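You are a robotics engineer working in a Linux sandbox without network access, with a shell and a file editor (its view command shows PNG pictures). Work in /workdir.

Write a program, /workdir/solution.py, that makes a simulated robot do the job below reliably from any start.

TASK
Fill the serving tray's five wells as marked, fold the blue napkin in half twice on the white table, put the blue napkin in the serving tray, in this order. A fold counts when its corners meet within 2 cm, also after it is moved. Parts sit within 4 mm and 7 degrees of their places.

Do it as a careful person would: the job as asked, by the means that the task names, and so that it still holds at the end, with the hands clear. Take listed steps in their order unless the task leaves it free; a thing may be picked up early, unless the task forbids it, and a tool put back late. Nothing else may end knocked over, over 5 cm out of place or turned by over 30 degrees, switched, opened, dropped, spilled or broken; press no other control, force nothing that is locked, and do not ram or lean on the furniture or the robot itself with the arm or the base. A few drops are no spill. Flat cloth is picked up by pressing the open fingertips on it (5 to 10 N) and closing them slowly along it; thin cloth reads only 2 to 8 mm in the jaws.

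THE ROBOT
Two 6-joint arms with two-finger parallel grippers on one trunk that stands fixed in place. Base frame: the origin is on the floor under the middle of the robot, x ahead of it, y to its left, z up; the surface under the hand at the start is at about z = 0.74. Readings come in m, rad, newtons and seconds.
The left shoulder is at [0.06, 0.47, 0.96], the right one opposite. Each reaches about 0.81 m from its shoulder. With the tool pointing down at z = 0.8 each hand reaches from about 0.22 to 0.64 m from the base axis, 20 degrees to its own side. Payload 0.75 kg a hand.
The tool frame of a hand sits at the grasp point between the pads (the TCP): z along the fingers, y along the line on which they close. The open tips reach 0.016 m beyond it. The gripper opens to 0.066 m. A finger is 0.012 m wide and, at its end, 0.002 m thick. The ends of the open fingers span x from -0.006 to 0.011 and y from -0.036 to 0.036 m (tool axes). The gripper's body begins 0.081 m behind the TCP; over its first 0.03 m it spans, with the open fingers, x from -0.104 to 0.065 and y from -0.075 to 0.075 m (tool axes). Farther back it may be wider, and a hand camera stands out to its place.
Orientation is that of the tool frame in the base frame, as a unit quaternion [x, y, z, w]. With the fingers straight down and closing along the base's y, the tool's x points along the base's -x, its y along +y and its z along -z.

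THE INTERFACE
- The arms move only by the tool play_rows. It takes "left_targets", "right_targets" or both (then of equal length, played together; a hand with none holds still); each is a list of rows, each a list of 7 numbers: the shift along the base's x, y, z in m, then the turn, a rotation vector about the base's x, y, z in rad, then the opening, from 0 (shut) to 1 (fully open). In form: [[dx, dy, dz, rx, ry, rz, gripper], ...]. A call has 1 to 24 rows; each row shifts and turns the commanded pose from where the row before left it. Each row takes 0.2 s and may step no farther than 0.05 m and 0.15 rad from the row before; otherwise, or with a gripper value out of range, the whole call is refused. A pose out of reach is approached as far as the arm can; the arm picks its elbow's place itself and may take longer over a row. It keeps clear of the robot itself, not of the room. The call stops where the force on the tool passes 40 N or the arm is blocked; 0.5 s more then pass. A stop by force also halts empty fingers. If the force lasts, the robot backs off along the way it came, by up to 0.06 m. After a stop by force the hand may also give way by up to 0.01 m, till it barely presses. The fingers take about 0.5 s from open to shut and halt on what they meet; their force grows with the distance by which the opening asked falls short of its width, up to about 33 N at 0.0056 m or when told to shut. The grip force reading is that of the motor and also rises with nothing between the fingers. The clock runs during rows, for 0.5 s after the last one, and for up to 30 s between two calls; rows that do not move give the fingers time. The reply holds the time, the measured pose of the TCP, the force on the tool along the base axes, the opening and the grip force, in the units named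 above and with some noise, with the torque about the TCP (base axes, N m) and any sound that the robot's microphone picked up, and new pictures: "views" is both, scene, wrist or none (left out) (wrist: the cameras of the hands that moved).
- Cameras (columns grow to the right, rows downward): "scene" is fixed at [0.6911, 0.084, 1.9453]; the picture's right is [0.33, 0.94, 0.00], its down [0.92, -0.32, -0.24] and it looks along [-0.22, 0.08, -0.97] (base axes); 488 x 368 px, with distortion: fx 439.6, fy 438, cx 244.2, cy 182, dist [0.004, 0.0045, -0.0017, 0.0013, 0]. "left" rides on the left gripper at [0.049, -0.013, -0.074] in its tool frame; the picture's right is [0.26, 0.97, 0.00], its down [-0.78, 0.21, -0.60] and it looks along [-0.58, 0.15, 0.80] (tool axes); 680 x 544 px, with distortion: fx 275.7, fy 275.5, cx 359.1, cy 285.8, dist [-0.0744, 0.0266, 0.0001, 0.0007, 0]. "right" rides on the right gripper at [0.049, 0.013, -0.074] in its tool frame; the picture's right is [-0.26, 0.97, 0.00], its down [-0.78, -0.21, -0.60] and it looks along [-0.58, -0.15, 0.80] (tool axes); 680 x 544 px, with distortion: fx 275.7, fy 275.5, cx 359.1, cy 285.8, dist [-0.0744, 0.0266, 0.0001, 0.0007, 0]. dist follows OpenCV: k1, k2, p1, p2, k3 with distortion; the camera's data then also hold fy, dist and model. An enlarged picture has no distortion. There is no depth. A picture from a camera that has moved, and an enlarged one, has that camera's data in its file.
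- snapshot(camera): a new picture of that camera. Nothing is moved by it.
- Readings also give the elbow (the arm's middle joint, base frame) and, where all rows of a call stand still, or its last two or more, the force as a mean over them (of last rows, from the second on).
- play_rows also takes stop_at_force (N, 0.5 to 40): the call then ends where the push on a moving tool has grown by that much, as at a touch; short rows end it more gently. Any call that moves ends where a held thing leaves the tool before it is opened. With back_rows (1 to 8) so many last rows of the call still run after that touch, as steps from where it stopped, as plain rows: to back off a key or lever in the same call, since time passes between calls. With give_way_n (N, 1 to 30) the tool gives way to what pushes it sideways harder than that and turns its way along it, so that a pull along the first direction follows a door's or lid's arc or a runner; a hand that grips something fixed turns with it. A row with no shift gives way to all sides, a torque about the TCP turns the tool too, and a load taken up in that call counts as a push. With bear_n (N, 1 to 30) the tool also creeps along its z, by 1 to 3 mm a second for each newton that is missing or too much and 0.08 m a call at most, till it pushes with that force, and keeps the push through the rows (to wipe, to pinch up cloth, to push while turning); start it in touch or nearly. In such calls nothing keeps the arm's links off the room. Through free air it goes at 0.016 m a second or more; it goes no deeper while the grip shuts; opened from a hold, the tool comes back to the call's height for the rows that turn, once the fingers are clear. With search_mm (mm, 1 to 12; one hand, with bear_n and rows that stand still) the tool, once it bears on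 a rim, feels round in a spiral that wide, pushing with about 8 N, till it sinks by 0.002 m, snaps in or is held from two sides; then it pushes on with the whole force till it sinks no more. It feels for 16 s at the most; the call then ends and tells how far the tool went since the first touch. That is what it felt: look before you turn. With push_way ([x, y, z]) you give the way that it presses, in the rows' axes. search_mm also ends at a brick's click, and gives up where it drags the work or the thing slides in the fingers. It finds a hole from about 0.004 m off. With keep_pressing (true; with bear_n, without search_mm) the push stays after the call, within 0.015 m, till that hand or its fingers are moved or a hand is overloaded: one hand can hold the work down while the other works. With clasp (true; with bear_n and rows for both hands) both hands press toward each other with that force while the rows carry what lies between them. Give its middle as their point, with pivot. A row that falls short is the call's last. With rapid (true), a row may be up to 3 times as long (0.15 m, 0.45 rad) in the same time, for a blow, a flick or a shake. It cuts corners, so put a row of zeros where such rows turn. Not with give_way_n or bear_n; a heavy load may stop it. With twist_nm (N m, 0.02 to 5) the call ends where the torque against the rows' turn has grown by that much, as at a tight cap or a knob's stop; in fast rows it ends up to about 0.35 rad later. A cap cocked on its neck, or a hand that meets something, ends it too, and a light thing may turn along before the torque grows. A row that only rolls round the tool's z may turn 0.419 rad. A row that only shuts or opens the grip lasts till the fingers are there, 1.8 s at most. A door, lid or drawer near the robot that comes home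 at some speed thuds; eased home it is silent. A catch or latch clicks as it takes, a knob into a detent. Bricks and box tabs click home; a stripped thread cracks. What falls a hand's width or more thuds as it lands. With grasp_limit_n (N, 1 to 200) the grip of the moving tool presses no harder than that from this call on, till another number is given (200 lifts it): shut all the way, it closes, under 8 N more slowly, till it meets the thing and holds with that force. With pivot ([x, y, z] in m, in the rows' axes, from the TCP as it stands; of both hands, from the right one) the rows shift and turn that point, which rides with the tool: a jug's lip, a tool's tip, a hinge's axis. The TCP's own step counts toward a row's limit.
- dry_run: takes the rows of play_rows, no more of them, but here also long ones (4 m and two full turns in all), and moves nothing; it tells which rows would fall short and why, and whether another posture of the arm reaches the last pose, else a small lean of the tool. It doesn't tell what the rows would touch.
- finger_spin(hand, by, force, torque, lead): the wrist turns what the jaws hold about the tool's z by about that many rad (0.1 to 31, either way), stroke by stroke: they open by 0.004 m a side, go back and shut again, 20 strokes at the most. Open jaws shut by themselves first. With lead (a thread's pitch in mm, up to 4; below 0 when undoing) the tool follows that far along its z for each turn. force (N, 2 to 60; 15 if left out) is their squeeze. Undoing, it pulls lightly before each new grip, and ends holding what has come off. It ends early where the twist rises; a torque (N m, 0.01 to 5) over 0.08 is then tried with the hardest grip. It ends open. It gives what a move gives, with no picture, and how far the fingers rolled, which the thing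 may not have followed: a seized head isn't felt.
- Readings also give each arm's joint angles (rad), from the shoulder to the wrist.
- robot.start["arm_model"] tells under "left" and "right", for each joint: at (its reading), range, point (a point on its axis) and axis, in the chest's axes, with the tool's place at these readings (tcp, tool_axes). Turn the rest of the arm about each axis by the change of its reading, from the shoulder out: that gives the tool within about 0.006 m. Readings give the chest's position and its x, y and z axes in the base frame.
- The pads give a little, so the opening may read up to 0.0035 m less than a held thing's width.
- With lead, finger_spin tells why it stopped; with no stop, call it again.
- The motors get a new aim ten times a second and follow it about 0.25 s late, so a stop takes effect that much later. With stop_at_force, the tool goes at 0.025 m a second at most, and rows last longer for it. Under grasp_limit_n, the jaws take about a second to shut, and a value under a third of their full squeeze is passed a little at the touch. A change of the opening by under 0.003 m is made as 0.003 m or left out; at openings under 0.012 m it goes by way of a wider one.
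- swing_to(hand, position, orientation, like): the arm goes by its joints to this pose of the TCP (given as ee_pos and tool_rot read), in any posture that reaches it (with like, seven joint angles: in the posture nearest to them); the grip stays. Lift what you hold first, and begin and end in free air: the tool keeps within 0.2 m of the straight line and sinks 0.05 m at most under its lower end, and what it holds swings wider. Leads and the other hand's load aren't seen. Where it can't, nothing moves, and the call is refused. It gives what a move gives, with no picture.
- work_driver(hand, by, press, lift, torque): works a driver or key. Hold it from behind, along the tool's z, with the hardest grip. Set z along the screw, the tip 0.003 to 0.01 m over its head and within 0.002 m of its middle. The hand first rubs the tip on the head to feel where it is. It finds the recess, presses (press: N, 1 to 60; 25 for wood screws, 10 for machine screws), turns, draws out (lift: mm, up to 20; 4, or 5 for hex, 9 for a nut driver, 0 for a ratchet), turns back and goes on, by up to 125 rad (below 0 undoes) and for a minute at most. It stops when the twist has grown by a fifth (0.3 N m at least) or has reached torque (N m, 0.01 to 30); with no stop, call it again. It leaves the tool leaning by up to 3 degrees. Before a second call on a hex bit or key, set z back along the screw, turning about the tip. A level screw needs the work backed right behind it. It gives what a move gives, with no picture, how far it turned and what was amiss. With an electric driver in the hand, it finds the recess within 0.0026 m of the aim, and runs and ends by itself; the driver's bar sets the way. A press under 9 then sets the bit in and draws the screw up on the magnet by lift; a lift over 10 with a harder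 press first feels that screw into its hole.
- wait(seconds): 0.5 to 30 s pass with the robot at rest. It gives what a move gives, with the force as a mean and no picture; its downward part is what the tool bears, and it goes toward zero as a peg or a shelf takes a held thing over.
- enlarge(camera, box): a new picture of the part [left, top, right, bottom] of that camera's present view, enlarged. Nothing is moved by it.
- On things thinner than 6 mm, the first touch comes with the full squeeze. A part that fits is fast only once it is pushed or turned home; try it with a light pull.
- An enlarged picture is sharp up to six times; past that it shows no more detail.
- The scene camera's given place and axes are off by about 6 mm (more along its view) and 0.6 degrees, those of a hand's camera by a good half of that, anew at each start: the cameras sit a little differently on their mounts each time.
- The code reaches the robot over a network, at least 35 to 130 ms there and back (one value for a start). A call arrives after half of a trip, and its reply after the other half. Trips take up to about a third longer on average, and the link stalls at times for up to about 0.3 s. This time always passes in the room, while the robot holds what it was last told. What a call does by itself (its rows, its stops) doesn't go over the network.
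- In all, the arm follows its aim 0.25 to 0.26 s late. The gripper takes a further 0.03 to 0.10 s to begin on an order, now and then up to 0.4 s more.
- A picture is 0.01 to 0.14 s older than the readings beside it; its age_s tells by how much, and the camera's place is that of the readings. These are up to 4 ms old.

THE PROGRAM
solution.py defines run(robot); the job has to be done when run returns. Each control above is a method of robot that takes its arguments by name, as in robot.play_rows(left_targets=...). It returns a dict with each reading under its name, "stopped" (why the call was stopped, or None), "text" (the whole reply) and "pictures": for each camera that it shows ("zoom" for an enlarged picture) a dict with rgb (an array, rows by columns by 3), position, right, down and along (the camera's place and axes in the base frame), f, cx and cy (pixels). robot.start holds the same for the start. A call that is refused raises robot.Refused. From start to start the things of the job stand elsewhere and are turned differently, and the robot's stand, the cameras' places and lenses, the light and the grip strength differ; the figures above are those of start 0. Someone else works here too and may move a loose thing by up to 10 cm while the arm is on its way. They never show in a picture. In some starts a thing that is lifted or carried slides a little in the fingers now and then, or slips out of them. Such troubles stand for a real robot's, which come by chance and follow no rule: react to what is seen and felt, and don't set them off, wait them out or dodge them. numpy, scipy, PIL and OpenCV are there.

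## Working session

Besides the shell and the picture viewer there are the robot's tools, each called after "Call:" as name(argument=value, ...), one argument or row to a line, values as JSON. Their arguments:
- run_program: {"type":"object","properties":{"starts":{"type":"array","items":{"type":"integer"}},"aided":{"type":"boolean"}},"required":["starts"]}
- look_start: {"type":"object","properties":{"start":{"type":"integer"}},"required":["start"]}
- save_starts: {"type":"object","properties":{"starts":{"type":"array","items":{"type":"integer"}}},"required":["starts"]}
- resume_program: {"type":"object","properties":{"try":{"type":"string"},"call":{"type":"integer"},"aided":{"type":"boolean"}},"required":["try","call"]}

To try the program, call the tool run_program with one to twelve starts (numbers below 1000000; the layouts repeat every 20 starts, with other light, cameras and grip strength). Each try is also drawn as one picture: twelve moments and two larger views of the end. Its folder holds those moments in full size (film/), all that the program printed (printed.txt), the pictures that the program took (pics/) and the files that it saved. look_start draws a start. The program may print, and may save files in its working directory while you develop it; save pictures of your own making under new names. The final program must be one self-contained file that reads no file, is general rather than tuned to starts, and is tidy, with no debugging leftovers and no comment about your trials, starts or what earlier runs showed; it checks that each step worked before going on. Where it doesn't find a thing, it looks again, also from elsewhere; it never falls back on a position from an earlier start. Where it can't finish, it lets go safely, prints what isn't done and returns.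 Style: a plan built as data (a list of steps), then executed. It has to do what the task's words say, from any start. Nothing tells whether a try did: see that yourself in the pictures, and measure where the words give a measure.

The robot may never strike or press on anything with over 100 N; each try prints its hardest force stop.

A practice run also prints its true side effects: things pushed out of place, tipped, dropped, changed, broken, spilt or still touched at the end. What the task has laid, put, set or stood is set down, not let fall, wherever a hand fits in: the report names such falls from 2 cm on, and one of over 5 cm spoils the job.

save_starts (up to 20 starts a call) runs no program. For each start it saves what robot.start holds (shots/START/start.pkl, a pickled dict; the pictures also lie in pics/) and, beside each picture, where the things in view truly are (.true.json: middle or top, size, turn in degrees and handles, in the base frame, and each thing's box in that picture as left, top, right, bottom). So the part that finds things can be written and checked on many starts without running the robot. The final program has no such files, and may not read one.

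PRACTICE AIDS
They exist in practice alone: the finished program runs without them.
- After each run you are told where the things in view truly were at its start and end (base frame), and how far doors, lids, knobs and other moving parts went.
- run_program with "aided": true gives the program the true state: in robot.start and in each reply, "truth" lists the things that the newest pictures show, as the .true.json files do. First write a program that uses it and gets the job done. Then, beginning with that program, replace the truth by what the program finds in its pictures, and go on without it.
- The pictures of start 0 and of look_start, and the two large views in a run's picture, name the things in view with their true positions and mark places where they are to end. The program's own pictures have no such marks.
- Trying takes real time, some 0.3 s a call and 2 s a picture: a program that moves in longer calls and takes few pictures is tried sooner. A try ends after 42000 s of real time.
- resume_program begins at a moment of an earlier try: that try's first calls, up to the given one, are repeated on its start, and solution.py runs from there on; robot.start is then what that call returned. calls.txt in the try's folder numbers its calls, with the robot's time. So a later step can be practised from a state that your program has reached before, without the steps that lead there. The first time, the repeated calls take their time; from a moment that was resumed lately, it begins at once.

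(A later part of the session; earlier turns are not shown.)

Call:
run_program(
  starts=[0,1,2,3,4,5,6,7,8,9,10,11],
  aided=true,
)

```text
start 0: the program ran to its end; ended at 33 s after 14 calls; force stops 0; side effects: none; picture: runs/007_start0/film.png
truly, at the start (base frame, m): serving tray middle [0.568, 0.34, 0.756], turned 86.0 degrees; juice glass middle [0.585, 0.424, 0.786], turned 86.0 degrees; green dip pot middle [0.676, 0.372, 0.769], turned 86.0 degrees; yellow butter pot middle [0.668, 0.272, 0.767], turned 86.0 degrees; white salt shaker middle [0.571, 0.245, 0.773], turned 86.0 degrees; black pepper shaker middle [0.578, 0.329, 0.773], turned 86.0 degrees; blue napkin middle [0.445, -0.02, 0.74], its own corners [[0.261, 0.169, 0.741], [0.259, -0.194, 0.741], [0.62, -0.203, 0.741], [0.622, 0.161, 0.741]], 100% lying open; white table top [0.52, 0.13, 0.74], turned -90.0 degrees; serving tray top [0.61, 0.337, 0.746], turned 86.0 degrees
truly, at the end (base frame, m): serving tray middle [0.568, 0.34, 0.756], turned 86.0 degrees; juice glass middle [0.585, 0.424, 0.786], turned 86.0 degrees; green dip pot middle [0.676, 0.372, 0.769], turned 86.0 degrees; yellow butter pot middle [0.668, 0.272, 0.767], turned 86.0 degrees; white salt shaker middle [0.571, 0.245, 0.773], turned 86.0 degrees; black pepper shaker middle [0.578, 0.329, 0.773], turned 86.0 degrees; blue napkin middle [0.441, -0.128, 0.747], its own corners [[0.321, -0.078, 0.741], [0.466, -0.208, 0.757], [0.42, -0.316, 0.741], [0.622, -0.023, 0.741]], 54% lying open; white table top [0.52, 0.13, 0.74], turned -90.0 degrees; serving tray top [0.61, 0.337, 0.746], turned 86.0 degrees; yellow screw cap middle [0.28, -0.493, 0.757], turned 0.0 degrees; red screw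 cap middle [0.28, -0.428, 0.757], turned 0.0 degrees; blue screw cap middle [0.28, -0.558, 0.757], turned 0.0 degrees; white dripper middle [0.355, -0.501, 0.76], turned 0.0 degrees; white dripper middle [0.355, -0.453, 0.76], turned 0.0 degrees; white dripper middle [0.355, -0.549, 0.76], turned 0.0 degrees; dripper stand middle [0.355, -0.525, 0.748], turned -90.0 degrees
48.9]
[4] t=9.9 (53) | l [429.4 129.8 768.1] F[-7.3  7.   3.1] T[ 1. 10. -5.] w39.1 | r [ 425.6 -204.1  777.7] F[-6.4 -5.4  2.7] T[-3.  9.  8.] w39.5 
    settle left [ 2.6 -6.7  1.3] [ 0.1 -1.9 -0.1]
    settle right [ 4.7  7.1 -8.1] [ 0.  -2.4  0. ]
[5] t=11.5 (62) | l [432.  122.9 767.9] F[-7.5  6.8  2. ] T[ 2. 12. -9.] w39.1 | r [ 431.7 -195.8  769.4] F[-3.6 -2.9  2.6] T[-4.  9.  9.] w39.5 
    settle left [0.1 0.2 1.4] [-0.4 -0.   0. ]
    settle right [-1.2 -1.4  0.1] [-0.  -0.2 -0.3]
[6] t=13.7 (114) | l [434.9 119.9 758.8] F[-6.6  6.7  6.4] T[17. 37. -8.] w39.1 | r [ 434.2 -193.8  759.3] F[-3.9 -3.9  6.6] T[-16.  28.  12.] w39.5 
    pressed left [ 2.7 -3.4  1.3] [-0.6 -0.2  0.1]
    bearings left 274 0.75 2.6 [-2.4  2.1  0.9  3.3 -3.8  2.8]
       seen left [ 0.3 -1.2  2.1] [-0.8 -0.  -0.1]
    pressed right [3.8 3.3 1.8] [ 0.5 -0.5 -0.3]
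    bearings right 244 0.67 1.5 [-2.1 -0.6  0.4  1.7  0.7  1.1]
       seen right [1.8 2.7 2.1] [ 0.5 -0.6 -0.3]
[7] t=17.4 (237) | l [435.6 116.7 758.6] F[-1.9  2.   8.5] T[3. 3. 0.] w0.0 | r [ 435.9 -191.7  759. ] F[-3.7 -3.4  8.6] T[2. 1. 0.] w1.9 
[8] t=18.8 (280) | l [425.  124.9 796.5] F[ 3.3 -3.6 -4.2] T[ -9. -10.  14.] w0.0 | r [ 425.8 -198.6  799.3] F[ 8.3  6.7 -4.8] T[ 6. -7. 10.] w1.9 
[9] t=22.2 (379) | l [540.3 107.5 961.3] F[-13.6   9.2  -3.4] T[10. 10.  9.] w0.0 | r [ 542.3 -206.2  961.8] F[-13.2  -6.8  -3. ] T[  1.  -4. -10.] w1.9 
    NAPKIN hanging [[327, -80, 741], [567, -212, 779], [510, -231, 790], [621, 8, 741]] 0.955 0.41 d03 d12 d01 d23 307 61 277 268
[10] t=26.7 (519) | l [306.8 113.5 774.8] F[ 6.  -6.9 -4.1] T[ 8. 10. -4.] w0.0 | r [ 301.6 -211.4  775.6] F[ 5.4  4.3 -4.5] T[-2.  5.  5.] w1.9 
    NAPKIN laid [[321, -78, 741], [465, -208, 757], [419, -315, 741], [622, -23, 741]] 0.782 0.53 d03 d12 d01 d23 306 118 195 356
[11] t=27.7 (546) | l [306.7 113.6 774.8] F[ 5.3 -6.1 -4.1] T[ 5.  7. -5.] w14.1 | r [ 301.3 -211.3  775.7] F[ 4.5  4.2 -4.3] T[-6.  0. -7.] w13.7 
[12] t=29.7 (588) | l [260.3 108.2 816.4] F[ 3.8 -5.6 -3.9] T[-9.  0. -8.] w14.1 | r [ 261.5 -209.9  814.2] F[ 4.4  2.4 -4.3] T[8. 0. 8.] w13.7 
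[13] t=33.4 (607) | l [ 237.3  549.4 1006.8] F[-3.3 -2.4 -3.5] T[10. -6. 13.] w14.1 | r [ 238.5 -494.8 1002. ] F[ 0.1  0.7 -4. ] T[-3. -4.  4.] w13.7 
    NAPKIN end [[321, -78, 741], [466, -208, 757], [420, -316, 741], [622, -23, 741]] 0.781 0.54 d03 d12 d01 d23 306 118 195 356
    seen [[277.0, -229.0], [412.0, -330.0], [611.0, -35.0], [460.0, 31.0]] [168.6 355.8 164.8 317.9] 0.504

start 1: the program ran to its end; ended at 33 s after 14 calls; force stops 0; side effects: none; picture: runs/007_start1/film.png
truly, at the start (base frame, m): serving tray middle [0.503, 0.396, 0.756], turned -98.0 degrees; juice glass middle [0.481, 0.313, 0.786], turned -98.0 degrees; green dip pot middle [0.393, 0.371, 0.769], turned -98.0 degrees; yellow butter pot middle [0.407, 0.47, 0.767], turned -98.0 degrees; white salt shaker middle [0.506, 0.492, 0.773], turned -98.0 degrees; black pepper shaker middle [0.494, 0.407, 0.773], turned -98.0 degrees; blue napkin middle [0.485, -0.081, 0.74], its own corners [[0.329, 0.131, 0.741], [0.28, -0.227, 0.741], [0.633, -0.286, 0.741], [0.685, 0.074, 0.741]], 100% lying open; white table top [0.52, 0.13, 0.74], turned -90.0 degrees; serving tray top [0.462, 0.402, 0.746], turned -98.0 degrees
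truly, at the end (base frame, m): serving tray middle [0.503, 0.396, 0.756], turned -98.0 degrees; juice glass middle [0.481, 0.313, 0.786], turned -98.0 degrees; green dip pot middle [0.393, 0.371, 0.769], turned -98.0 degrees; yellow butter pot middle [0.407, 0.47, 0.767], turned -98.0 degrees; white salt shaker middle [0.506, 0.492, 0.773], turned -98.0 degrees; black pepper shaker middle [0.494, 0.407, 0.773], turned -98.0 degrees; blue napkin middle [0.496, -0.083, 0.74], its own corners [[0.342, 0.129, 0.741], [0.295, -0.23, 0.741], [0.643, -0.286, 0.741], [0.692, 0.075, 0.741]], 100% lying open; white table top [0.52, 0.13, 0.74], turned -90.0 degrees; serving tray top [0.462, 0.402, 0.746], turned -98.0 degrees; yellow screw cap middle [0.28, -0.493, 0.757], turned 0.0 degrees; red screw cap middle [0.28, -0.428, 0.757], turned 0.0 degrees; blue screw cap middle [0.28, -0.558, 0.757], turned 0.0 degrees; white dripper middle [0.355, -0.501, 0.76], turned 0.0 degrees; white dripper middle [0.355, -0.453, 0.76], turned 0.0 degrees; white dripper middle [0.355, -0.549, 0.76], turned 0.0 degrees; dripper stand middle [0.355, -0.525, 0.748], turned -90.0 degrees
 t=10.0 (59) | l [501.1  70.  765.5] F[-3.4  4.1  2.1] T[-4.  0. -3.] w24.8 | r [ 446.3 -258.8  778.8] F[-6.9 -4.3  2.3] T[ 0. 12.  7.] w25.0 
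    settle left [ 1.4 -5.2  4.3] [ 0.3 -1.2 -0. ]
    settle right [ 6.5  6.  -9.2] [-0.2 -2.6  0.2]
[5] t=11.6 (79) | l [501.7  66.6 766.4] F[-1.3  1.4  1.6] T[-2. 10. -7.] w24.8 | r [ 452.7 -252.   767.4] F[-5.9 -5.2  2.2] T[-2.  9.  5.] w25.0 
    settle left [ 0.8 -1.7  3.4] [-0.3 -0.3 -0.1]
    settle right [ 0.2 -1.1  2.1] [-0.1 -0.  -0.1]
[6] t=13.8 (147) | l [503.5  63.5 759.8] F[-7.   6.8  5.7] T[13.  8. -7.] w24.8 | r [ 455.9 -250.   758.8] F[-6.  -4.2  7.1] T[-10.  23.   4.] w25.2 
    pressed left [ 1.1 -1.4  2. ] [-0.4 -0.1 -0.3]
    bearings left 169 0.6 1.7 [-2.   1.3  0.7  0.9 -0.9 -1.5]
       seen left [ 1.1 -1.4  2. ] [-0.4 -0.1 -0.3]
    pressed right [3.2 3.  1.3] [ 0.6 -0.5 -0.1]
    bearings right 179 0.65 2.3 [-1.9 -2.5  1.1 -2.1 -0.3  1.1]
       seen right [1.3 0.5 2.4] [ 0.6 -0.4 -0.2]
[7] t=16.3 (219) | l [504.8  60.2 760.1] F[-6.3  5.9  8.3] T[-4.  0.  4.] w0.0 | r [ 457.8 -248.8  758.7] F[-4.3 -3.3  8.5] T[ 4. -1.  5.] w0.0 
[8] t=17.8 (249) | l [493.1  67.5 787.1] F[-2.2  2.9 -3.8] T[-11.  -1.  -4.] w0.0 | r [ 445.7 -255.4  800.3] F[ 0.3 -0.9 -3.6] T[  5. -10.   4.] w0.0 
[9] t=21.1 (266) | l [541.9 103.  965.9] F[-6.2  5.  -2.7] T[ 5. -3. -8.] w0.0 | r [ 545.3 -202.   959.7] F[-12.9  -6.9  -3. ] T[  4. -10.  -9.] w0.0 
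    NAPKIN hanging [[342, 129, 741], [295, -230, 741], [643, -286, 741], [692, 75, 741]] 0.743 1.0 d03 d12 d01 d23 354 352 362 364
[10] t=25.7 (286) | l [305.5 107.8 782.6] F[ 5.8 -7.4 -3.9] T[4. 9. 1.] w0.0 | r [ 307.2 -208.3  774.1] F[ 5.2  5.  -4.3] T[-6.  9.  5.] w0.0 
    NAPKIN laid [[342, 129, 741], [295, -230, 741], [643, -286, 741], [692, 75, 741]] 0.743 1.0 d03 d12 d01 d23 354 352 362 364
[11] t=27.1 (293) | l [305.7 108.1 782.6] F[ 5.3 -6.6 -3.8] T[ 2. 10. -4.] w14.0 | r [ 306.7 -208.   774.2] F[ 3.9  3.9 -4.3] T[-4. -8.  3.] w14.0 
[12] t=29.2 (304) | l [262.  108.5 818. ] F[ 4.4 -6.9 -4.5] T[ -1.  -9. -17.] w14.0 | r [ 259.8 -210.7  815.3] F[ 4.6  3.5 -3.4] T[ 5. -7. 18.] w14.0 
[13] t=32.9 (320) | l [ 238.3  551.5 1005.5] F[-4.5 -2.6 -4.8] T[ 7. -6.  6.] w14.0 | r [ 235.1 -494.5 1003.1] F[-0.1  1.2 -4.5] T[-6. -9. -7.] w14.0 
    NAPKIN end [[342, 129, 741], [295, -230, 741], [643, -286, 741], [692, 75, 741]] 0.743 1.0 d03 d12 d01 d23 354 352 362 364
    seen [[289.0, -236.0], [637.0, -299.0], [689.0, 60.0], [342.0, 109.0]] [353.7 362.7 350.4 349. ] 0.973

start 2: the program ran to its end; ended at 48 s after 14 calls; force stops 0; side effects: none; picture: runs/007_start2/film.png
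truly, at the start (base frame, m): serving tray middle [0.565, 0.343, 0.756], turned -88.0 degrees; juice glass middle [0.557, 0.258, 0.786], turned -88.0 degrees; green dip pot middle [0.461, 0.3, 0.769], turned -88.0 degrees; yellow butter pot middle [0.458, 0.4, 0.767], turned -88.0 degrees; white salt shaker middle [0.552, 0.438, 0.773], turned -88.0 degrees; black pepper shaker middle [0.554, 0.353, 0.773], turned -88.0 degrees; blue napkin middle [0.442, -0.074, 0.74], its own corners [[0.27, 0.125, 0.741], [0.247, -0.237, 0.741], [0.606, -0.266, 0.741], [0.628, 0.096, 0.741]], 100% lying open; white table top [0.52, 0.13, 0.74], turned -90.0 degrees; serving tray top [0.523, 0.342, 0.746], turned -88.0 degrees
truly, at the end (base frame, m): serving tray middle [0.565, 0.343, 0.756], turned -88.0 degrees; juice glass middle [0.557, 0.258, 0.786], turned -88.0 degrees; green dip pot middle [0.461, 0.3, 0.769], turned -88.0 degrees; yellow butter pot middle [0.458, 0.4, 0.767], turned -88.0 degrees; white salt shaker middle [0.552, 0.438, 0.773], turned -88.0 degrees; black pepper shaker middle [0.554, 0.353, 0.773], turned -88.0 degrees; blue napkin middle [0.43, -0.143, 0.748], its own corners [[0.303, -0.061, 0.741], [0.451, -0.229, 0.745], [0.4, -0.319, 0.741], [0.616, -0.074, 0.741]], 53% lying open; white table top [0.52, 0.13, 0.74], turned -90.0 degrees; serving tray top [0.523, 0.342, 0.746], turned -88.0 degrees; yellow screw cap middle [0.28, -0.493, 0.757], turned 0.0 degrees; red screw cap middle [0.28, -0.428, 0.757], turned 0.0 degrees; blue screw cap middle [0.28, -0.558, 0.757], turned 0.0 degrees; white dripper middle [0.355, -0.501, 0.76], turned 0.0 degrees; white dripper middle [0.355, -0.453, 0.76], turned 0.0 degrees; white dripper middle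 [0.355, -0.549, 0.76], turned 0.0 degrees; dripper stand middle [0.355, -0.525, 0.748], turned -90.0 degrees
| l [449.9  77.3 765.4] F[-8.3  9.6  2.3] T[ 2.  8. -9.] w53.9 | r [ 423.7 -254.1  775.8] F[-6.5 -4.8  2.4] T[-2. 12.  6.] w54.9 
    settle left [ 2.5 -7.7  3.9] [ 0.1 -1.6  0.2]
    settle right [ 5.6  3.9 -6.2] [ 0.2 -2.6 -0.1]
[5] t=12.0 (80) | l [452.3  69.7 768.7] F[-8.2  9.3  2.9] T[ 4. 11. -5.] w53.9 | r [ 430.1 -252.1  769.6] F[-6.1 -5.3  2.5] T[-3. 13.  8.] w54.9 
    settle left [0.2 0.1 0.4] [ 0.   0.1 -0.1]
    settle right [-0.7  1.4 -0.2] [-0.3 -0.   0.3]
[6] t=14.2 (140) | l [455.1  66.8 759.5] F[-7.7  8.9  6. ] T[16. 33. -8.] w54.2 | r [ 432.9 -249.7  758.9] F[-6.6 -5.   7.1] T[-5. 36.  8.] w54.9 
    pressed left [ 2.8 -2.8  2. ] [-0.8 -0.5 -0.3]
    bearings left 297 0.7 2.2 [-2.4  1.2  0.9  2.2  0.7 -3.8]
       seen left [ 0.4 -1.5  2.7] [-0.7 -0.4 -0.1]
    pressed right [3.3 0.7 1.4] [ 0.5 -0.5  0.4]
    bearings right 275 0.64 2.0 [-2.5 -1.3  0.9  0.1  1.4  0.5]
       seen right [ 0.7 -0.6  2.1] [ 0.5 -0.5  0.3]
[7] t=31.7 (706) | l [456.1  63.2 759. ] F[-2.7  3.1  9.1] T[ 1.  6. -7.] w0.0 | r [ 436.2 -246.7  758.7] F[-1.1 -1.   9.2] T[-18.   9.   1.] w2.4 
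[8] t=33.2 (752) | l [443.4  74.7 791.3] F[-0.2 -0.7 -4.8] T[  0. -12.   4.] w0.0 | r [ 425.6 -253.4  802.4] F[ 7.   4.3 -4.5] T[ 12.  -4. -17.] w1.8 
[9] t=36.7 (856) | l [545.4 106.9 969.4] F[-10.8   7.5  -2.2] T[12.  4. 10.] w0.0 | r [ 539.2 -205.6  958. ] F[-13.9  -8.1  -3.3] T[ 12.   1. -11.] w1.8 
    NAPKIN hanging [[311, -72, 741], [562, -217, 779], [516, -234, 784], [619, -65, 741]] 0.953 0.38 d03 d12 d01 d23 308 49 292 203
[10] t=41.2 (960) | l [308.3 110.4 780.7] F[ 5.2 -6.7 -4.5] T[ 5.  8. -6.] w0.0 | r [ 301.1 -210.8  772.9] F[ 5.3  5.  -4.4] T[-8.  2. -4.] w1.8 
    NAPKIN laid [[303, -61, 741], [450, -228, 746], [401, -317, 741], [616, -74, 741]] 0.782 0.52 d03 d12 d01 d23 313 102 223 324
[11] t=42.3 (983) | l [307.3 110.2 781.1] F[ 5.3 -7.3 -4.4] T[14.  2.  7.] w14.0 | r [ 300.9 -210.8  772.9] F[ 3.4  3.7 -3.5] T[-1.  0.  5.] w13.6 
[12] t=44.3 (1017) | l [261.9 110.7 816. ] F[ 3.7 -5.4 -4.4] T[ -1.  -7. -12.] w14.0 | r [ 262.3 -209.8  815.9] F[ 4.5  4.7 -3.6] T[ 5. -6. 17.] w13.6 
[13] t=48.0 (1030) | l [ 238.1  550.7 1007.9] F[-3.  -2.9 -4. ] T[-2. -6.  9.] w14.0 | r [ 237.  -493.5 1001.5] F[-1.6  1.1 -4.6] T[ 1. -8.  4.] w13.6 
    NAPKIN end [[303, -61, 741], [451, -229, 745], [400, -319, 741], [616, -74, 741]] 0.781 0.53 d03 d12 d01 d23 313 104 224 327
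    seen [[275.0, -223.0], [405.0, -332.0], [615.0, -85.0], [440.0, 10.0]] [169.6 324.2 199.1 285.5] 0.503

start 3: the program ran to its end; ended at 33 s after 14 calls; force stops 0; side effects: none; picture: runs/007_start3/film.png
truly, at the start (base frame, m): serving tray middle [0.558, 0.372, 0.756], turned -77.0 degrees; juice glass middle [0.567, 0.287, 0.786], turned -77.0 degrees; green dip pot middle [0.464, 0.31, 0.769], turned -77.0 degrees; yellow butter pot middle [0.442, 0.408, 0.767], turned -77.0 degrees; white salt shaker middle [0.527, 0.463, 0.773], turned -77.0 degrees; black pepper shaker middle [0.546, 0.38, 0.773], turned -77.0 degrees; blue napkin middle [0.495, -0.02, 0.74], its own corners [[0.311, 0.169, 0.741], [0.309, -0.194, 0.741], [0.67, -0.203, 0.741], [0.672, 0.161, 0.741]], 100% lying open; white table top [0.57, 0.13, 0.74], turned -90.0 degrees; serving tray top [0.517, 0.363, 0.746], turned -77.0 degrees
truly, at the end (base frame, m): serving tray middle [0.558, 0.372, 0.756], turned -77.0 degrees; juice glass middle [0.567, 0.287, 0.786], turned -77.0 degrees; green dip pot middle [0.464, 0.31, 0.769], turned -77.0 degrees; yellow butter pot middle [0.442, 0.408, 0.767], turned -77.0 degrees; white salt shaker middle [0.527, 0.463, 0.773], turned -77.0 degrees; black pepper shaker middle [0.546, 0.38, 0.773], turned -77.0 degrees; blue napkin middle [0.381, -0.032, 0.741], its own corners [[0.462, 0.157, 0.741], [0.465, -0.206, 0.741], [0.467, -0.214, 0.741], [0.467, 0.147, 0.742]], 53% lying open; white table top [0.57, 0.13, 0.74], turned -90.0 degrees; serving tray top [0.517, 0.363, 0.746], turned -77.0 degrees; yellow screw cap middle [0.33, -0.493, 0.757], turned 0.0 degrees; red screw cap middle [0.33, -0.428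, 0.757], turned 0.0 degrees; blue screw cap middle [0.33, -0.558, 0.757], turned 0.0 degrees; white dripper middle [0.405, -0.501, 0.76], turned 0.0 degrees; white dripper middle [0.405, -0.453, 0.76], turned 0.0 degrees; green screw cap middle [0.33, -0.623, 0.757], turned 0.0 degrees; white dripper middle [0.405, -0.549, 0.76], turned 0.0 degrees
9]
[4] t=10.4 (49) | l [483.  130.9 764.5] F[-9.1  7.5  3.3] T[ 1. 10. -7.] w40.9 | r [ 479.2 -197.6  776.2] F[-7.5 -5.9  1.9] T[-2. 14.  5.] w39.1 
    settle left [ 3.5 -6.5  5.1] [-0.2 -1.9  0. ]
    settle right [ 4.6  4.4 -7.1] [-0.2 -2.6  0. ]
[5] t=12.0 (57) | l [486.6 123.7 768.9] F[-9.9  7.5  3.1] T[-2.  5. -9.] w40.9 | r [ 483.5 -194.1  769.1] F[-8.4 -6.3  2. ] T[-2. 12.  4.] w39.1 
    settle left [-0.   0.9  0.4] [ 0.2 -0.1 -0.1]
    settle right [0.2 1.  0.2] [ 0.2 -0.2 -0.3]
[6] t=14.6 (126) | l [490.1 120.9 758. ] F[-7.2  6.4  5.3] T[19. 21. -5.] w38.4 | r [ 485.8 -192.4  757.6] F[-8.1 -6.   5. ] T[-6. 15.  4.] w39.1 
    pressed left [ 3.6 -3.5  0.5] [-0.8 -0.7 -0.1]
    bearings left 262 0.73 3.2 [-3.5  2.3  2.   0.7 -0.2  3.3]
       seen left [ 0.1 -1.3  2.3] [-0.8 -0.6 -0.3]
    pressed right [2.  0.6 0.1] [ 0.2 -0.1 -0.4]
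    bearings right 231 0.64 1.7 [-1.5 -1.5  0.8 -0.5 -2.5  0.2]
       seen right [ 0.6 -0.9  1. ] [ 0.3 -0.  -0.4]
[7] t=17.9 (224) | l [489.5 119.2 757.8] F[-2.5  2.   6.3] T[18. 10.  2.] w1.8 | r [ 487.2 -191.2  757.3] F[-2.2 -2.   5.9] T[ 1. -2.  8.] w1.8 
[8] t=19.3 (272) | l [480.5 125.4 795.8] F[ 1.1 -2.8 -4.7] T[ -8. -11.   9.] w1.8 | r [ 476.1 -192.1  799. ] F[ 1.7  3.  -4.4] T[  2. -11.  13.] w1.8 
[9] t=22.3 (358) | l [543.5 108.7 967.6] F[-13.2   9.3  -3.1] T[ 4. 13. -3.] w1.8 | r [ 546.8 -204.1  966.4] F[-8.5 -4.4 -1.5] T[-2.  6. -9.] w1.8 
    NAPKIN hanging [[551, 157, 786], [538, -206, 785], [542, -214, 787], [568, 146, 790]] 0.963 0.1 d03 d12 d01 d23 21 9 363 361
[10] t=26.8 (515) | l [306.6 110.4 781.3] F[ 4.9 -7.5 -3.4] T[ 4.  5. -9.] w1.8 | r [ 306.8 -208.5  779.6] F[ 5.5  6.3 -4.4] T[0. 9. 3.] w1.8 
    NAPKIN laid [[462, 156, 741], [466, -207, 741], [468, -215, 741], [467, 146, 742]] 0.778 0.5 d03 d12 d01 d23 11 8 363 361
[11] t=27.8 (540) | l [306.4 110.7 781.3] F[ 4.2 -5.8 -3.8] T[-10.  -2.   1.] w13.8 | r [ 306.2 -210.1  778.9] F[ 5.2  4.8 -4.4] T[-2. -1. 14.] w13.8 
[12] t=29.8 (584) | l [261.9 110.8 813.9] F[ 3.3 -5.5 -4. ] T[-11.  -2.  -8.] w13.8 | r [ 260.1 -211.4  815.6] F[ 2.6  2.5 -4. ] T[ 5. -7.  6.] w13.8 
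[13] t=33.4 (598) | l [ 239.4  554.  1005.1] F[-3.8 -2.3 -4.1] T[ 8. -7.  8.] w13.8 | r [ 238.8 -494.1 1001.3] F[-0.3  0.4 -4.1] T[11. -7.  5.] w13.8 
    NAPKIN end [[462, 157, 741], [465, -206, 741], [467, -214, 741], [467, 147, 742]] 0.754 0.53 d03 d12 d01 d23 11 8 363 361
    seen [[292.0, 133.0], [283.0, -228.0], [460.0, -224.0], [460.0, 136.0]] [361.1 177.  360.  168. ] 0.504

start 4: the program ran to its end; ended at 37 s after 14 calls; force stops 0; side effects: none; picture: runs/007_start4/film.png
truly, at the start (base frame, m): serving tray middle [0.465, 0.354, 0.756], turned -94.0 degrees; juice glass middle [0.45, 0.27, 0.786], turned -94.0 degrees; green dip pot middle [0.358, 0.321, 0.769], turned -94.0 degrees; yellow butter pot middle [0.364, 0.421, 0.767], turned -94.0 degrees; white salt shaker middle [0.461, 0.45, 0.773], turned -94.0 degrees; black pepper shaker middle [0.456, 0.365, 0.773], turned -94.0 degrees; blue napkin middle [0.477, -0.009, 0.74], its own corners [[0.269, 0.152, 0.741], [0.318, -0.206, 0.741], [0.675, -0.165, 0.741], [0.626, 0.194, 0.741]], 100% lying open; white table top [0.57, 0.13, 0.74], turned -90.0 degrees; serving tray top [0.424, 0.357, 0.746], turned -94.0 degrees
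truly, at the end (base frame, m): serving tray middle [0.465, 0.354, 0.756], turned -94.0 degrees; juice glass middle [0.45, 0.27, 0.786], turned -94.0 degrees; green dip pot middle [0.358, 0.321, 0.769], turned -94.0 degrees; yellow butter pot middle [0.364, 0.421, 0.767], turned -94.0 degrees; white salt shaker middle [0.461, 0.45, 0.773], turned -94.0 degrees; black pepper shaker middle [0.456, 0.365, 0.773], turned -94.0 degrees; blue napkin middle [0.373, -0.05, 0.741], its own corners [[0.454, 0.14, 0.741], [0.456, -0.223, 0.741], [0.461, -0.231, 0.741], [0.456, 0.131, 0.742]], 53% lying open; white table top [0.57, 0.13, 0.74], turned -90.0 degrees; serving tray top [0.424, 0.357, 0.746], turned -94.0 degrees; yellow screw cap middle [0.33, -0.493, 0.757], turned 0.0 degrees; blue screw cap middle [0.33, -0.558, 0.757], turned 0.0 degrees; red screw cap middle [0.33, -0.428, 0.757], turned 0.0 degrees; green screw cap middle [0.33, -0.623, 0.757], turned 0.0 degrees; white dripper middle [0.405, -0.501, 0.76], turned 0.0 degrees; white dripper middle [0.405, -0.453, 0.76], turned 0.0 degrees; white dripper middle [0.405, -0.549, 0.76], turned 0.0 degrees
.9]
[4] t=9.9 (45) | l [453.5 157.5 765.8] F[-8.1  7.1  2.2] T[ 1. 12. -8.] w38.9 | r [ 497.1 -171.   773.3] F[-4.  -4.1  2.7] T[-2. 12.  9.] w40.0 
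    settle left [ 4.3 -6.7  3.3] [ 0.1 -1.4 -0.1]
    settle right [ 2.6  4.5 -4.5] [ 0.2 -2.6  0.1]
[5] t=11.5 (52) | l [458.6 150.9 768.6] F[-7.6  8.   2.3] T[ -3.   6. -11.] w38.9 | r [ 499.5 -168.1  768.5] F[-5.9 -5.3  1.9] T[-1.  9.  8.] w40.0 
    settle left [-1.  -0.1  0.4] [-0.1 -0.1  0.1]
    settle right [ 0.4  0.8 -0.3] [ 0.  -0.  -0.1]
[6] t=13.7 (132) | l [461.5 148.2 758.4] F[-7.2  7.1  7.9] T[12. 38. -9.] w39.2 | r [ 502.6 -165.5  758.4] F[-8.  -6.7  8. ] T[-15.  47.   4.] w40.3 
    pressed left [ 3.3 -2.6  0.9] [-0.4 -0.5  0.1]
    bearings left 261 0.72 1.9 [-2.3  1.5  0.5  0.7 -0.6 -1.5]
       seen left [ 1.  -1.2  1.4] [-0.5 -0.4  0.2]
    pressed right [2.5 0.2 0.9] [0.7 0.1 0.3]
    bearings right 244 0.66 2.7 [-2.6 -2.6  1.  -3.8 -0.1 -1.1]
       seen right [-0.1 -2.4  1.8] [0.7 0.3 0.3]
[7] t=21.2 (417) | l [463.8 145.  758.4] F[-3.3  3.4 11.3] T[-5.  0. -1.] w2.0 | r [ 505.9 -162.9  758.3] F[-5.7 -4.8 11.2] T[3. 7. 7.] w2.2 
[8] t=22.6 (475) | l [450.1 153.  793.2] F[ 5.2 -5.4 -4.6] T[-12. -14.   7.] w2.0 | r [ 490.7 -167.6  791.2] F[ 8.1  7.2 -3.4] T[-7.  1. -9.] w2.2 
[9] t=25.8 (567) | l [542.1 107.5 969. ] F[-7.2  5.5 -1.1] T[11.  6. 13.] w2.0 | r [ 545.  -208.4  964. ] F[-13.8  -8.2  -3.6] T[-1.  2.  8.] w2.2 
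    NAPKIN hanging [[542, 140, 787], [543, -222, 781], [547, -231, 783], [548, 130, 791]] 0.964 0.1 d03 d12 d01 d23 12 10 362 361
[10] t=30.4 (726) | l [304.6 112.3 773.7] F[ 5.5 -7.1 -4.8] T[ 1.  3. -5.] w2.0 | r [ 307.7 -214.1  779.6] F[ 5.2  5.4 -4.3] T[-5. 11.  5.] w2.2 
    NAPKIN laid [[454, 139, 741], [456, -224, 741], [461, -231, 741], [456, 130, 742]] 0.775 0.49 d03 d12 d01 d23 9 9 363 361
[11] t=31.4 (754) | l [303.9 113.  773.9] F[ 3.4 -5.4 -4.2] T[ -6. -10.  -4.] w14.0 | r [ 307.3 -213.9  779.6] F[ 4.9  5.6 -4.4] T[-1.  1. -2.] w14.3 
[12] t=33.5 (797) | l [259.9 109.3 816.3] F[ 3.7 -6.4 -4.6] T[-4. -2. -8.] w14.0 | r [ 260.8 -212.7  815. ] F[ 3.4  4.  -3.7] T[ 5. -7. 15.] w14.3 
[13] t=37.1 (810) | l [ 236.4  550.3 1006.9] F[-3.3 -1.7 -3.9] T[-1. -7.  4.] w14.0 | r [ 236.4 -496.7  999.4] F[ 0.6  0.5 -4.5] T[ -5. -10. -10.] w14.3 
    NAPKIN end [[454, 140, 741], [456, -223, 741], [461, -231, 741], [456, 131, 742]] 0.754 0.53 d03 d12 d01 d23 9 9 363 362
    seen [[291.0, 132.0], [288.0, -230.0], [466.0, -223.0], [458.0, 139.0]] [362.  178.1 362.1 167.1] 0.507

start 5: the program ran to its end; ended at 42 s after 14 calls; force stops 0; side effects: none; picture: runs/007_start5/film.png
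truly, at the start (base frame, m): serving tray middle [0.476, 0.392, 0.756], turned 81.0 degrees; juice glass middle [0.499, 0.475, 0.786], turned 81.0 degrees; green dip pot middle [0.586, 0.416, 0.769], turned 81.0 degrees; yellow butter pot middle [0.57, 0.317, 0.767], turned 81.0 degrees; white salt shaker middle [0.471, 0.297, 0.773], turned 81.0 degrees; black pepper shaker middle [0.484, 0.381, 0.773], turned 81.0 degrees; blue napkin middle [0.479, -0.053, 0.74], its own corners [[0.296, 0.136, 0.741], [0.293, -0.227, 0.741], [0.653, -0.236, 0.741], [0.656, 0.127, 0.741]], 100% lying open; white table top [0.57, 0.13, 0.74], turned -90.0 degrees; serving tray top [0.517, 0.386, 0.746], turned 81.0 degrees
truly, at the end (base frame, m): serving tray middle [0.476, 0.392, 0.756], turned 81.0 degrees; juice glass middle [0.499, 0.475, 0.786], turned 81.0 degrees; green dip pot middle [0.586, 0.416, 0.769], turned 81.0 degrees; yellow butter pot middle [0.57, 0.317, 0.767], turned 81.0 degrees; white salt shaker middle [0.471, 0.297, 0.773], turned 81.0 degrees; black pepper shaker middle [0.484, 0.381, 0.773], turned 81.0 degrees; blue napkin middle [0.373, -0.061, 0.741], its own corners [[0.454, 0.129, 0.741], [0.455, -0.235, 0.741], [0.46, -0.243, 0.741], [0.461, 0.119, 0.741]], 53% lying open; white table top [0.57, 0.13, 0.74], turned -90.0 degrees; serving tray top [0.517, 0.386, 0.746], turned 81.0 degrees; yellow screw cap middle [0.33, -0.493, 0.757], turned 0.0 degrees; blue screw cap middle [0.33, -0.558, 0.757], turned 0.0 degrees; red screw cap middle [0.33, -0.428, 0.757], turned 0.0 degrees; green screw cap middle [0.33, -0.623, 0.757], turned 0.0 degrees; white dripper middle [0.405, -0.501, 0.76], turned 0.0 degrees; white dripper middle [0.405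, -0.549, 0.76], turned 0.0 degrees; white dripper middle [0.405, -0.453, 0.76], turned 0.0 degrees
[4] t=10.5 (60) | l [479.4 121.1 764.3] F[-3.6  3.8  1.9] T[ 1. 14. -6.] w39.1 | r [ 468.5 -210.8  774.2] F[-6.5 -5.3  1.3] T[-1.  9.  9.] w41.4 
    settle left [ 1.4 -5.4  5.2] [ 0.3 -1.2 -0.3]
    settle right [ 6.6  7.5 -4.6] [ 0.4 -2.5 -0. ]
[5] t=12.1 (76) | l [478.  116.9 770. ] F[-8.7  9.   1.4] T[ 0. 10. -2.] w39.1 | r [ 474.9 -203.   769.6] F[-7.9 -5.6  2.2] T[0. 8. 4.] w41.4 
    settle left [ 2.8 -1.1 -0.6] [-0.4 -0.3  0.4]
    settle right [ 0.2 -0.5 -0.2] [-0.  -0.2 -0.1]
[6] t=14.3 (118) | l [481.5 114.  758.7] F[-9.2  9.1  5.6] T[13. 22. -4.] w39.1 | r [ 478.8 -200.3  758.4] F[-6.3 -4.5  6.2] T[-23.  33.   4.] w38.8 
    pressed left [ 0.7 -1.6  1.2] [-0.3 -0.1  0.4]
    bearings left 238 0.64 2.5 [-2.8  2.2  0.8 -0.6  0.   3.1]
       seen left [-2.1  0.5  1.9] [-0.3 -0.1  0.2]
    pressed right [3.7 3.1 0.9] [ 0.7 -0.6  0.1]
    bearings right 259 0.71 2.1 [-2.4 -0.7  1.1 -0.   1.4  3.8]
       seen right [1.4 2.3 1.9] [ 0.7 -0.6 -0.1]
[7] t=25.3 (503) | l [483.9 111.7 758.7] F[-0.5  1.1  9. ] T[ 7. 14. -4.] w2.3 | r [ 480.2 -198.8  758. ] F[-3.4 -2.5  8.7] T[-3. -2.  3.] w1.9 
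[8] t=26.8 (560) | l [471.3 116.8 792.2] F[ 1.3 -3.3 -4.9] T[-10. -11.  -7.] w2.3 | r [ 468.2 -202.4  799.2] F[ 3.3  3.4 -4.5] T[ 11. -12.   1.] w1.9 
[9] t=29.9 (659) | l [544.8 105.1 960.4] F[-1.9  1.  -0.4] T[ 3. 10.  6.] w2.3 | r [ 545.7 -206.6  963.4] F[-12.6  -6.   -3. ] T[11. -7. -8.] w1.9 
    NAPKIN hanging [[536, 124, 778], [532, -239, 781], [549, -247, 783], [539, 116, 781]] 0.959 0.1 d03 d12 d01 d23 9 19 363 363
[10] t=34.5 (802) | l [307.6 110.1 779.2] F[ 5.1 -9.6 -4.3] T[ 3. 11. -2.] w2.3 | r [ 305.2 -210.2  779.2] F[ 5.3  5.5 -3.4] T[-4.  9.  3.] w1.9 
    NAPKIN laid [[455, 129, 741], [455, -234, 741], [460, -242, 741], [462, 120, 741]] 0.776 0.5 d03 d12 d01 d23 11 9 363 362
[11] t=36.4 (845) | l [306.8 112.1 778.3] F[ 5.2 -8.1 -4. ] T[ 9.  8. -1.] w14.4 | r [ 306.3 -209.3  778.9] F[ 1.   1.  -0.1] T[-6.  6.  5.] w13.7 
[12] t=38.5 (876) | l [263.8 113.3 814.1] F[ 3.  -5.  -4.3] T[ -7. -10. -13.] w14.4 | r [ 261.7 -211.1  813.6] F[ 4.5  3.7 -4.1] T[ 3. -7. 13.] w13.7 
[13] t=42.2 (890) | l [ 236.1  553.9 1006.3] F[-4.3 -1.6 -3.1] T[-2. -8.  6.] w14.4 | r [ 239.8 -495.5 1002.8] F[-3.4  0.7 -3.7] T[  7. -10.  -3.] w13.7 
    NAPKIN end [[454, 129, 741], [455, -235, 741], [460, -243, 741], [461, 119, 741]] 0.754 0.53 d03 d12 d01 d23 12 9 364 362
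    seen [[282.0, -225.0], [460.0, -230.0], [465.0, 131.0], [294.0, 132.0]] [178.1 361.  171.  357.2] 0.514

start 6: the program ran to its end; ended at 38 s after 14 calls; force stops 0; side effects: none; picture: runs/007_start6/film.png
truly, at the start (base frame, m): serving tray middle [0.495, 0.377, 0.756], turned -93.0 degrees; juice glass middle [0.481, 0.293, 0.786], turned -93.0 degrees; green dip pot middle [0.388, 0.342, 0.769], turned -93.0 degrees; yellow butter pot middle [0.392, 0.442, 0.767], turned -93.0 degrees; white salt shaker middle [0.489, 0.472, 0.773], turned -93.0 degrees; black pepper shaker middle [0.485, 0.387, 0.773], turned -93.0 degrees; blue napkin middle [0.468, 0.057, 0.741], its own corners [[0.271, 0.231, 0.741], [0.298, -0.131, 0.741], [0.656, -0.11, 0.741], [0.628, 0.22, 0.777]], 100% lying open; white table top [0.52, 0.18, 0.74], turned -90.0 degrees; serving tray top [0.453, 0.379, 0.746], turned -93.0 degrees; red screw cap middle [0.28, -0.378, 0.757], turned 0.0 degrees
truly, at the end (base frame, m): serving tray middle [0.494, 0.378, 0.756], turned -93.0 degrees; juice glass middle [0.48, 0.293, 0.786], turned -93.0 degrees; green dip pot middle [0.387, 0.343, 0.769], turned -93.0 degrees; yellow butter pot middle [0.392, 0.443, 0.767], turned -93.0 degrees; white salt shaker middle [0.489, 0.473, 0.773], turned -93.0 degrees; black pepper shaker middle [0.485, 0.388, 0.773], turned -93.0 degrees; blue napkin middle [0.374, -0.041, 0.741], its own corners [[0.449, 0.152, 0.741], [0.454, -0.211, 0.741], [0.459, -0.228, 0.741], [0.469, 0.135, 0.741]], 55% lying open; white table top [0.52, 0.18, 0.74], turned -90.0 degrees; serving tray top [0.453, 0.38, 0.746], turned -93.0 degrees; blue screw cap middle [0.28,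 -0.508, 0.757], turned 0.0 degrees; yellow screw cap middle [0.28, -0.443, 0.757], turned 0.0 degrees; green screw cap middle [0.28, -0.573, 0.757], turned 0.0 degrees; white dripper middle [0.355, -0.499, 0.76], turned 0.0 degrees; red screw cap middle [0.28, -0.378, 0.757], turned 0.0 degrees; white dripper middle [0.355, -0.451, 0.76], turned 0.0 degrees; white dripper middle [0.355, -0.547, 0.76], turned 0.0 degrees
.8 (95) | l [453.7 213.8 767.4] F[-7.1  4.1  4.3] T[ 3.  1. -1.] w38.9 | r [ 476.2 -122.4  774.9] F[-8.8 -8.7  2.8] T[-2. 10.  6.] w39.9 
    settle left [ 2.9 -3.3  1.5] [ 0.3 -0.9  0.2]
    settle right [ 3.2  5.7 -6.1] [ 0.4 -2.7  0.2]
[5] t=11.4 (153) | l [457.8 212.5 766.9] F[-3.3  2.6  1.3] T[ 1.  8. -6.] w38.9 | r [ 479.7 -117.1  768. ] F[-6.7 -7.7  2.8] T[-1. 12.  7.] w39.9 
    settle left [-1.1 -2.1  2.1] [ 0.2  0.1 -0.3]
    settle right [-0.3 -0.2  0.4] [ 0.1  0.1 -0.4]
[6] t=13.5 (207) | l [459.8 210.2 759.5] F[-5.5  4.3  7.1] T[-1. 14. -9.] w39.3 | r [ 482.4 -114.9  759.9] F[-7.8 -7.6  6.6] T[-1. 22.  2.] w40.1 
    pressed left [ 2.3 -0.6  2. ] [-0.5 -0.6 -0. ]
    bearings left 267 0.78 1.6 [-1.1  2.   0.2  1.4  0.2 -0.7]
       seen left [1.2 1.5 2.1] [-0.5 -0.6  0. ]
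    pressed right [2.3 1.7 2.4] [ 0.7 -0.2 -0.3]
    bearings right 219 0.61 1.9 [-2.4 -1.2  0.2  2.1  1.1 -2.2]
       seen right [-0.2  0.5  2.5] [ 0.7 -0.3 -0.2]
[7] t=21.6 (498) | l [461.9 208.1 759.5] F[-0.8  1.   9.2] T[ 4. -2. -2.] w2.0 | r [ 484.8 -113.1  759.6] F[ 0.3 -0.1  9. ] T[-6.  1. -2.] w2.4 
[8] t=23.0 (542) | l [448.2 211.  797. ] F[ 0.8 -1.5 -5.1] T[ -1. -11. -12.] w1.9 | r [ 472.4 -117.9  793.9] F[ 9.3 10.4 -4.4] T[ 4. -8.  2.] w2.4 
[9] t=26.4 (650) | l [543.7 114.9 960.7] F[-12.9   9.1  -3.2] T[-1. -5. 12.] w1.9 | r [ 544.7 -213.   953.4] F[ 9.1  5.7 -0.6] T[ -2. -11. -12.] w2.4 
    NAPKIN hanging [[536, 152, 780], [532, -211, 767], [551, -227, 771], [553, 133, 779]] 0.95 0.11 d03 d12 d01 d23 26 25 363 360
[10] t=30.9 (772) | l [306.1 115.1 775.4] F[ 5.1 -7.7 -3.8] T[-3.  5. -4.] w1.9 | r [ 304.  -215.2  781. ] F[ 5.   6.2 -4.1] T[-4.  4. 15.] w2.4 
    NAPKIN laid [[450, 153, 741], [454, -210, 741], [459, -227, 741], [469, 136, 741]] 0.775 0.53 d03 d12 d01 d23 25 18 363 363
[11] t=31.9 (801) | l [306.1 117.6 774.7] F[ 4.5 -5.5 -4.4] T[-8.  1. -3.] w13.8 | r [ 303.4 -216.1  780.1] F[ 4.6  5.4 -4. ] T[-13.   8.  -3.] w14.3 
[12] t=33.9 (852) | l [259.1 119.8 812.4] F[ 1.6 -0.4 -5.5] T[-6. -3. -3.] w13.8 | r [ 259.5 -218.3  815.4] F[ 2.3  1.9 -4.3] T[  5. -10.  14.] w14.3 
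[13] t=37.5 (870) | l [ 238.   554.4 1005.9] F[-3.9 -3.1 -3.1] T[ 5. -3.  6.] w13.8 | r [ 236.6 -495.9 1000.9] F[-0.6  0.5 -3.8] T[ -5. -11.  -7.] w14.3 
    NAPKIN end [[449, 152, 741], [454, -211, 741], [459, -228, 741], [469, 135, 741]] 0.754 0.55 d03 d12 d01 d23 26 18 363 363
    seen [[288.0, 133.0], [286.0, -231.0], [461.0, -233.0], [468.0, 131.0]] [364.  175.  364.1 180. ] 0.535

start 7: the program ran to its end; ended at 39 s after 14 calls; force stops 0; side effects: none; picture: runs/007_start7/film.png
truly, at the start (base frame, m): serving tray middle [0.461, 0.385, 0.756], turned 177.0 degrees; juice glass middle [0.377, 0.399, 0.786], turned 177.0 degrees; green dip pot middle [0.427, 0.492, 0.769], turned 177.0 degrees; yellow butter pot middle [0.526, 0.487, 0.767], turned 177.0 degrees; white salt shaker middle [0.557, 0.39, 0.773], turned 177.0 degrees; black pepper shaker middle [0.472, 0.394, 0.773], turned 177.0 degrees; blue napkin middle [0.481, -0.078, 0.74], its own corners [[0.306, 0.119, 0.741], [0.288, -0.244, 0.741], [0.647, -0.268, 0.741], [0.665, 0.094, 0.741]], 100% lying open; white table top [0.57, 0.13, 0.74], turned -90.0 degrees; serving tray top [0.463, 0.426, 0.746], turned 177.0 degrees
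truly, at the end (base frame, m): serving tray middle [0.461, 0.385, 0.756], turned 177.0 degrees; juice glass middle [0.377, 0.399, 0.786], turned 177.0 degrees; green dip pot middle [0.427, 0.492, 0.769], turned 177.0 degrees; yellow butter pot middle [0.526, 0.487, 0.767], turned 177.0 degrees; white salt shaker middle [0.557, 0.39, 0.773], turned 177.0 degrees; black pepper shaker middle [0.472, 0.394, 0.773], turned 177.0 degrees; blue napkin middle [0.443, -0.15, 0.748], its own corners [[0.357, -0.118, 0.741], [0.453, -0.175, 0.744], [0.392, -0.344, 0.741], [0.641, -0.088, 0.741]], 53% lying open; white table top [0.57, 0.13, 0.74], turned -90.0 degrees; yellow screw cap middle [0.33, -0.493, 0.757], turned 0.0 degrees; blue screw cap middle [0.33, -0.558, 0.757], turned 0.0 degrees; red screw cap middle [0.33, -0.428, 0.757], turned 0.0 degrees; green screw cap middle [0.33, -0.623, 0.757], turned 0.0 degrees; white dripper middle [0.405, -0.501, 0.76], turned 0.0 degrees; white dripper middle [0.405, -0.453, 0.76], turned 0.0 degrees; white dripper middle [0.405, -0.549, 0.76], turned 0.0 degrees; dripper stand middle [0.405, -0.525, 0.748], turned -90.0 degrees
 (60) | l [481.3  64.  765.4] F[-9.6  9.9  3. ] T[  4.   8. -11.] w40.8 | r [ 458.9 -231.4  774.7] F[-8.8 -5.4  2.7] T[ 1. 11.  8.] w39.2 
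    settle left [ 1.6 -5.4  4.1] [-0.2 -1.7  0.2]
    settle right [ 5.5  6.6 -5.4] [-0.1 -2.6 -0.3]
[5] t=12.0 (70) | l [481.9  59.1 766.1] F[-10.7  10.8   1.3] T[-2.  4. -9.] w40.8 | r [ 463.8 -223.2  770.5] F[-6.7 -5.8  2.5] T[-1.  9.  3.] w39.2 
    settle left [ 0.9 -0.4  3.3] [-0.3 -0.1 -0.1]
    settle right [ 0.5 -1.7 -1.2] [ 0.  -0.1  0.4]
[6] t=14.3 (117) | l [485.4  55.1 759. ] F[-9.7  9.8  5.7] T[15. 23. -2.] w39.2 | r [ 466.9 -221.4  758.9] F[-6.8 -4.8  6.4] T[-17.  36.   4.] w39.2 
    pressed left [ 2.5 -3.6  1.4] [-0.6 -0.4 -0.1]
    bearings left 224 0.63 3.2 [-2.7  3.3  1.4  2.8 -2.   2.7]
       seen left [-0.2 -0.3  2.7] [-0.7 -0.2 -0.3]
    pressed right [2.3 3.6 1.4] [ 0.5 -0.3  0.2]
    bearings right 244 0.69 1.9 [-2.3 -1.3  0.1  1.7 -3.   0.2]
       seen right [0.  2.3 1.5] [ 0.7 -0.4  0.2]
[7] t=21.4 (356) | l [485.9  51.7 758.9] F[ 0.6 -0.6  9. ] T[13. 11.  0.] w0.0 | r [ 468.2 -220.   758.8] F[-4.7 -3.   8.8] T[-5.  2. -4.] w2.0 
[8] t=22.9 (430) | l [478.   67.  787.4] F[-0.8  1.1 -3.4] T[-8. -4. -5.] w0.0 | r [ 458.8 -226.6  797.3] F[ 1.   1.3 -4.5] T[  3. -12. -11.] w2.0 
[9] t=26.2 (522) | l [540.8  84.2 961.5] F[ 8.9 -7.2  1.4] T[ 6. 11. 14.] w0.0 | r [ 545.7 -185.4  969.3] F[-10.4  -5.6  -1.9] T[ -4.   2. -15.] w2.0 
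    NAPKIN hanging [[382, -129, 741], [504, -155, 810], [554, -230, 803], [654, -74, 741]] 0.97 0.31 d03 d12 d01 d23 278 90 143 195
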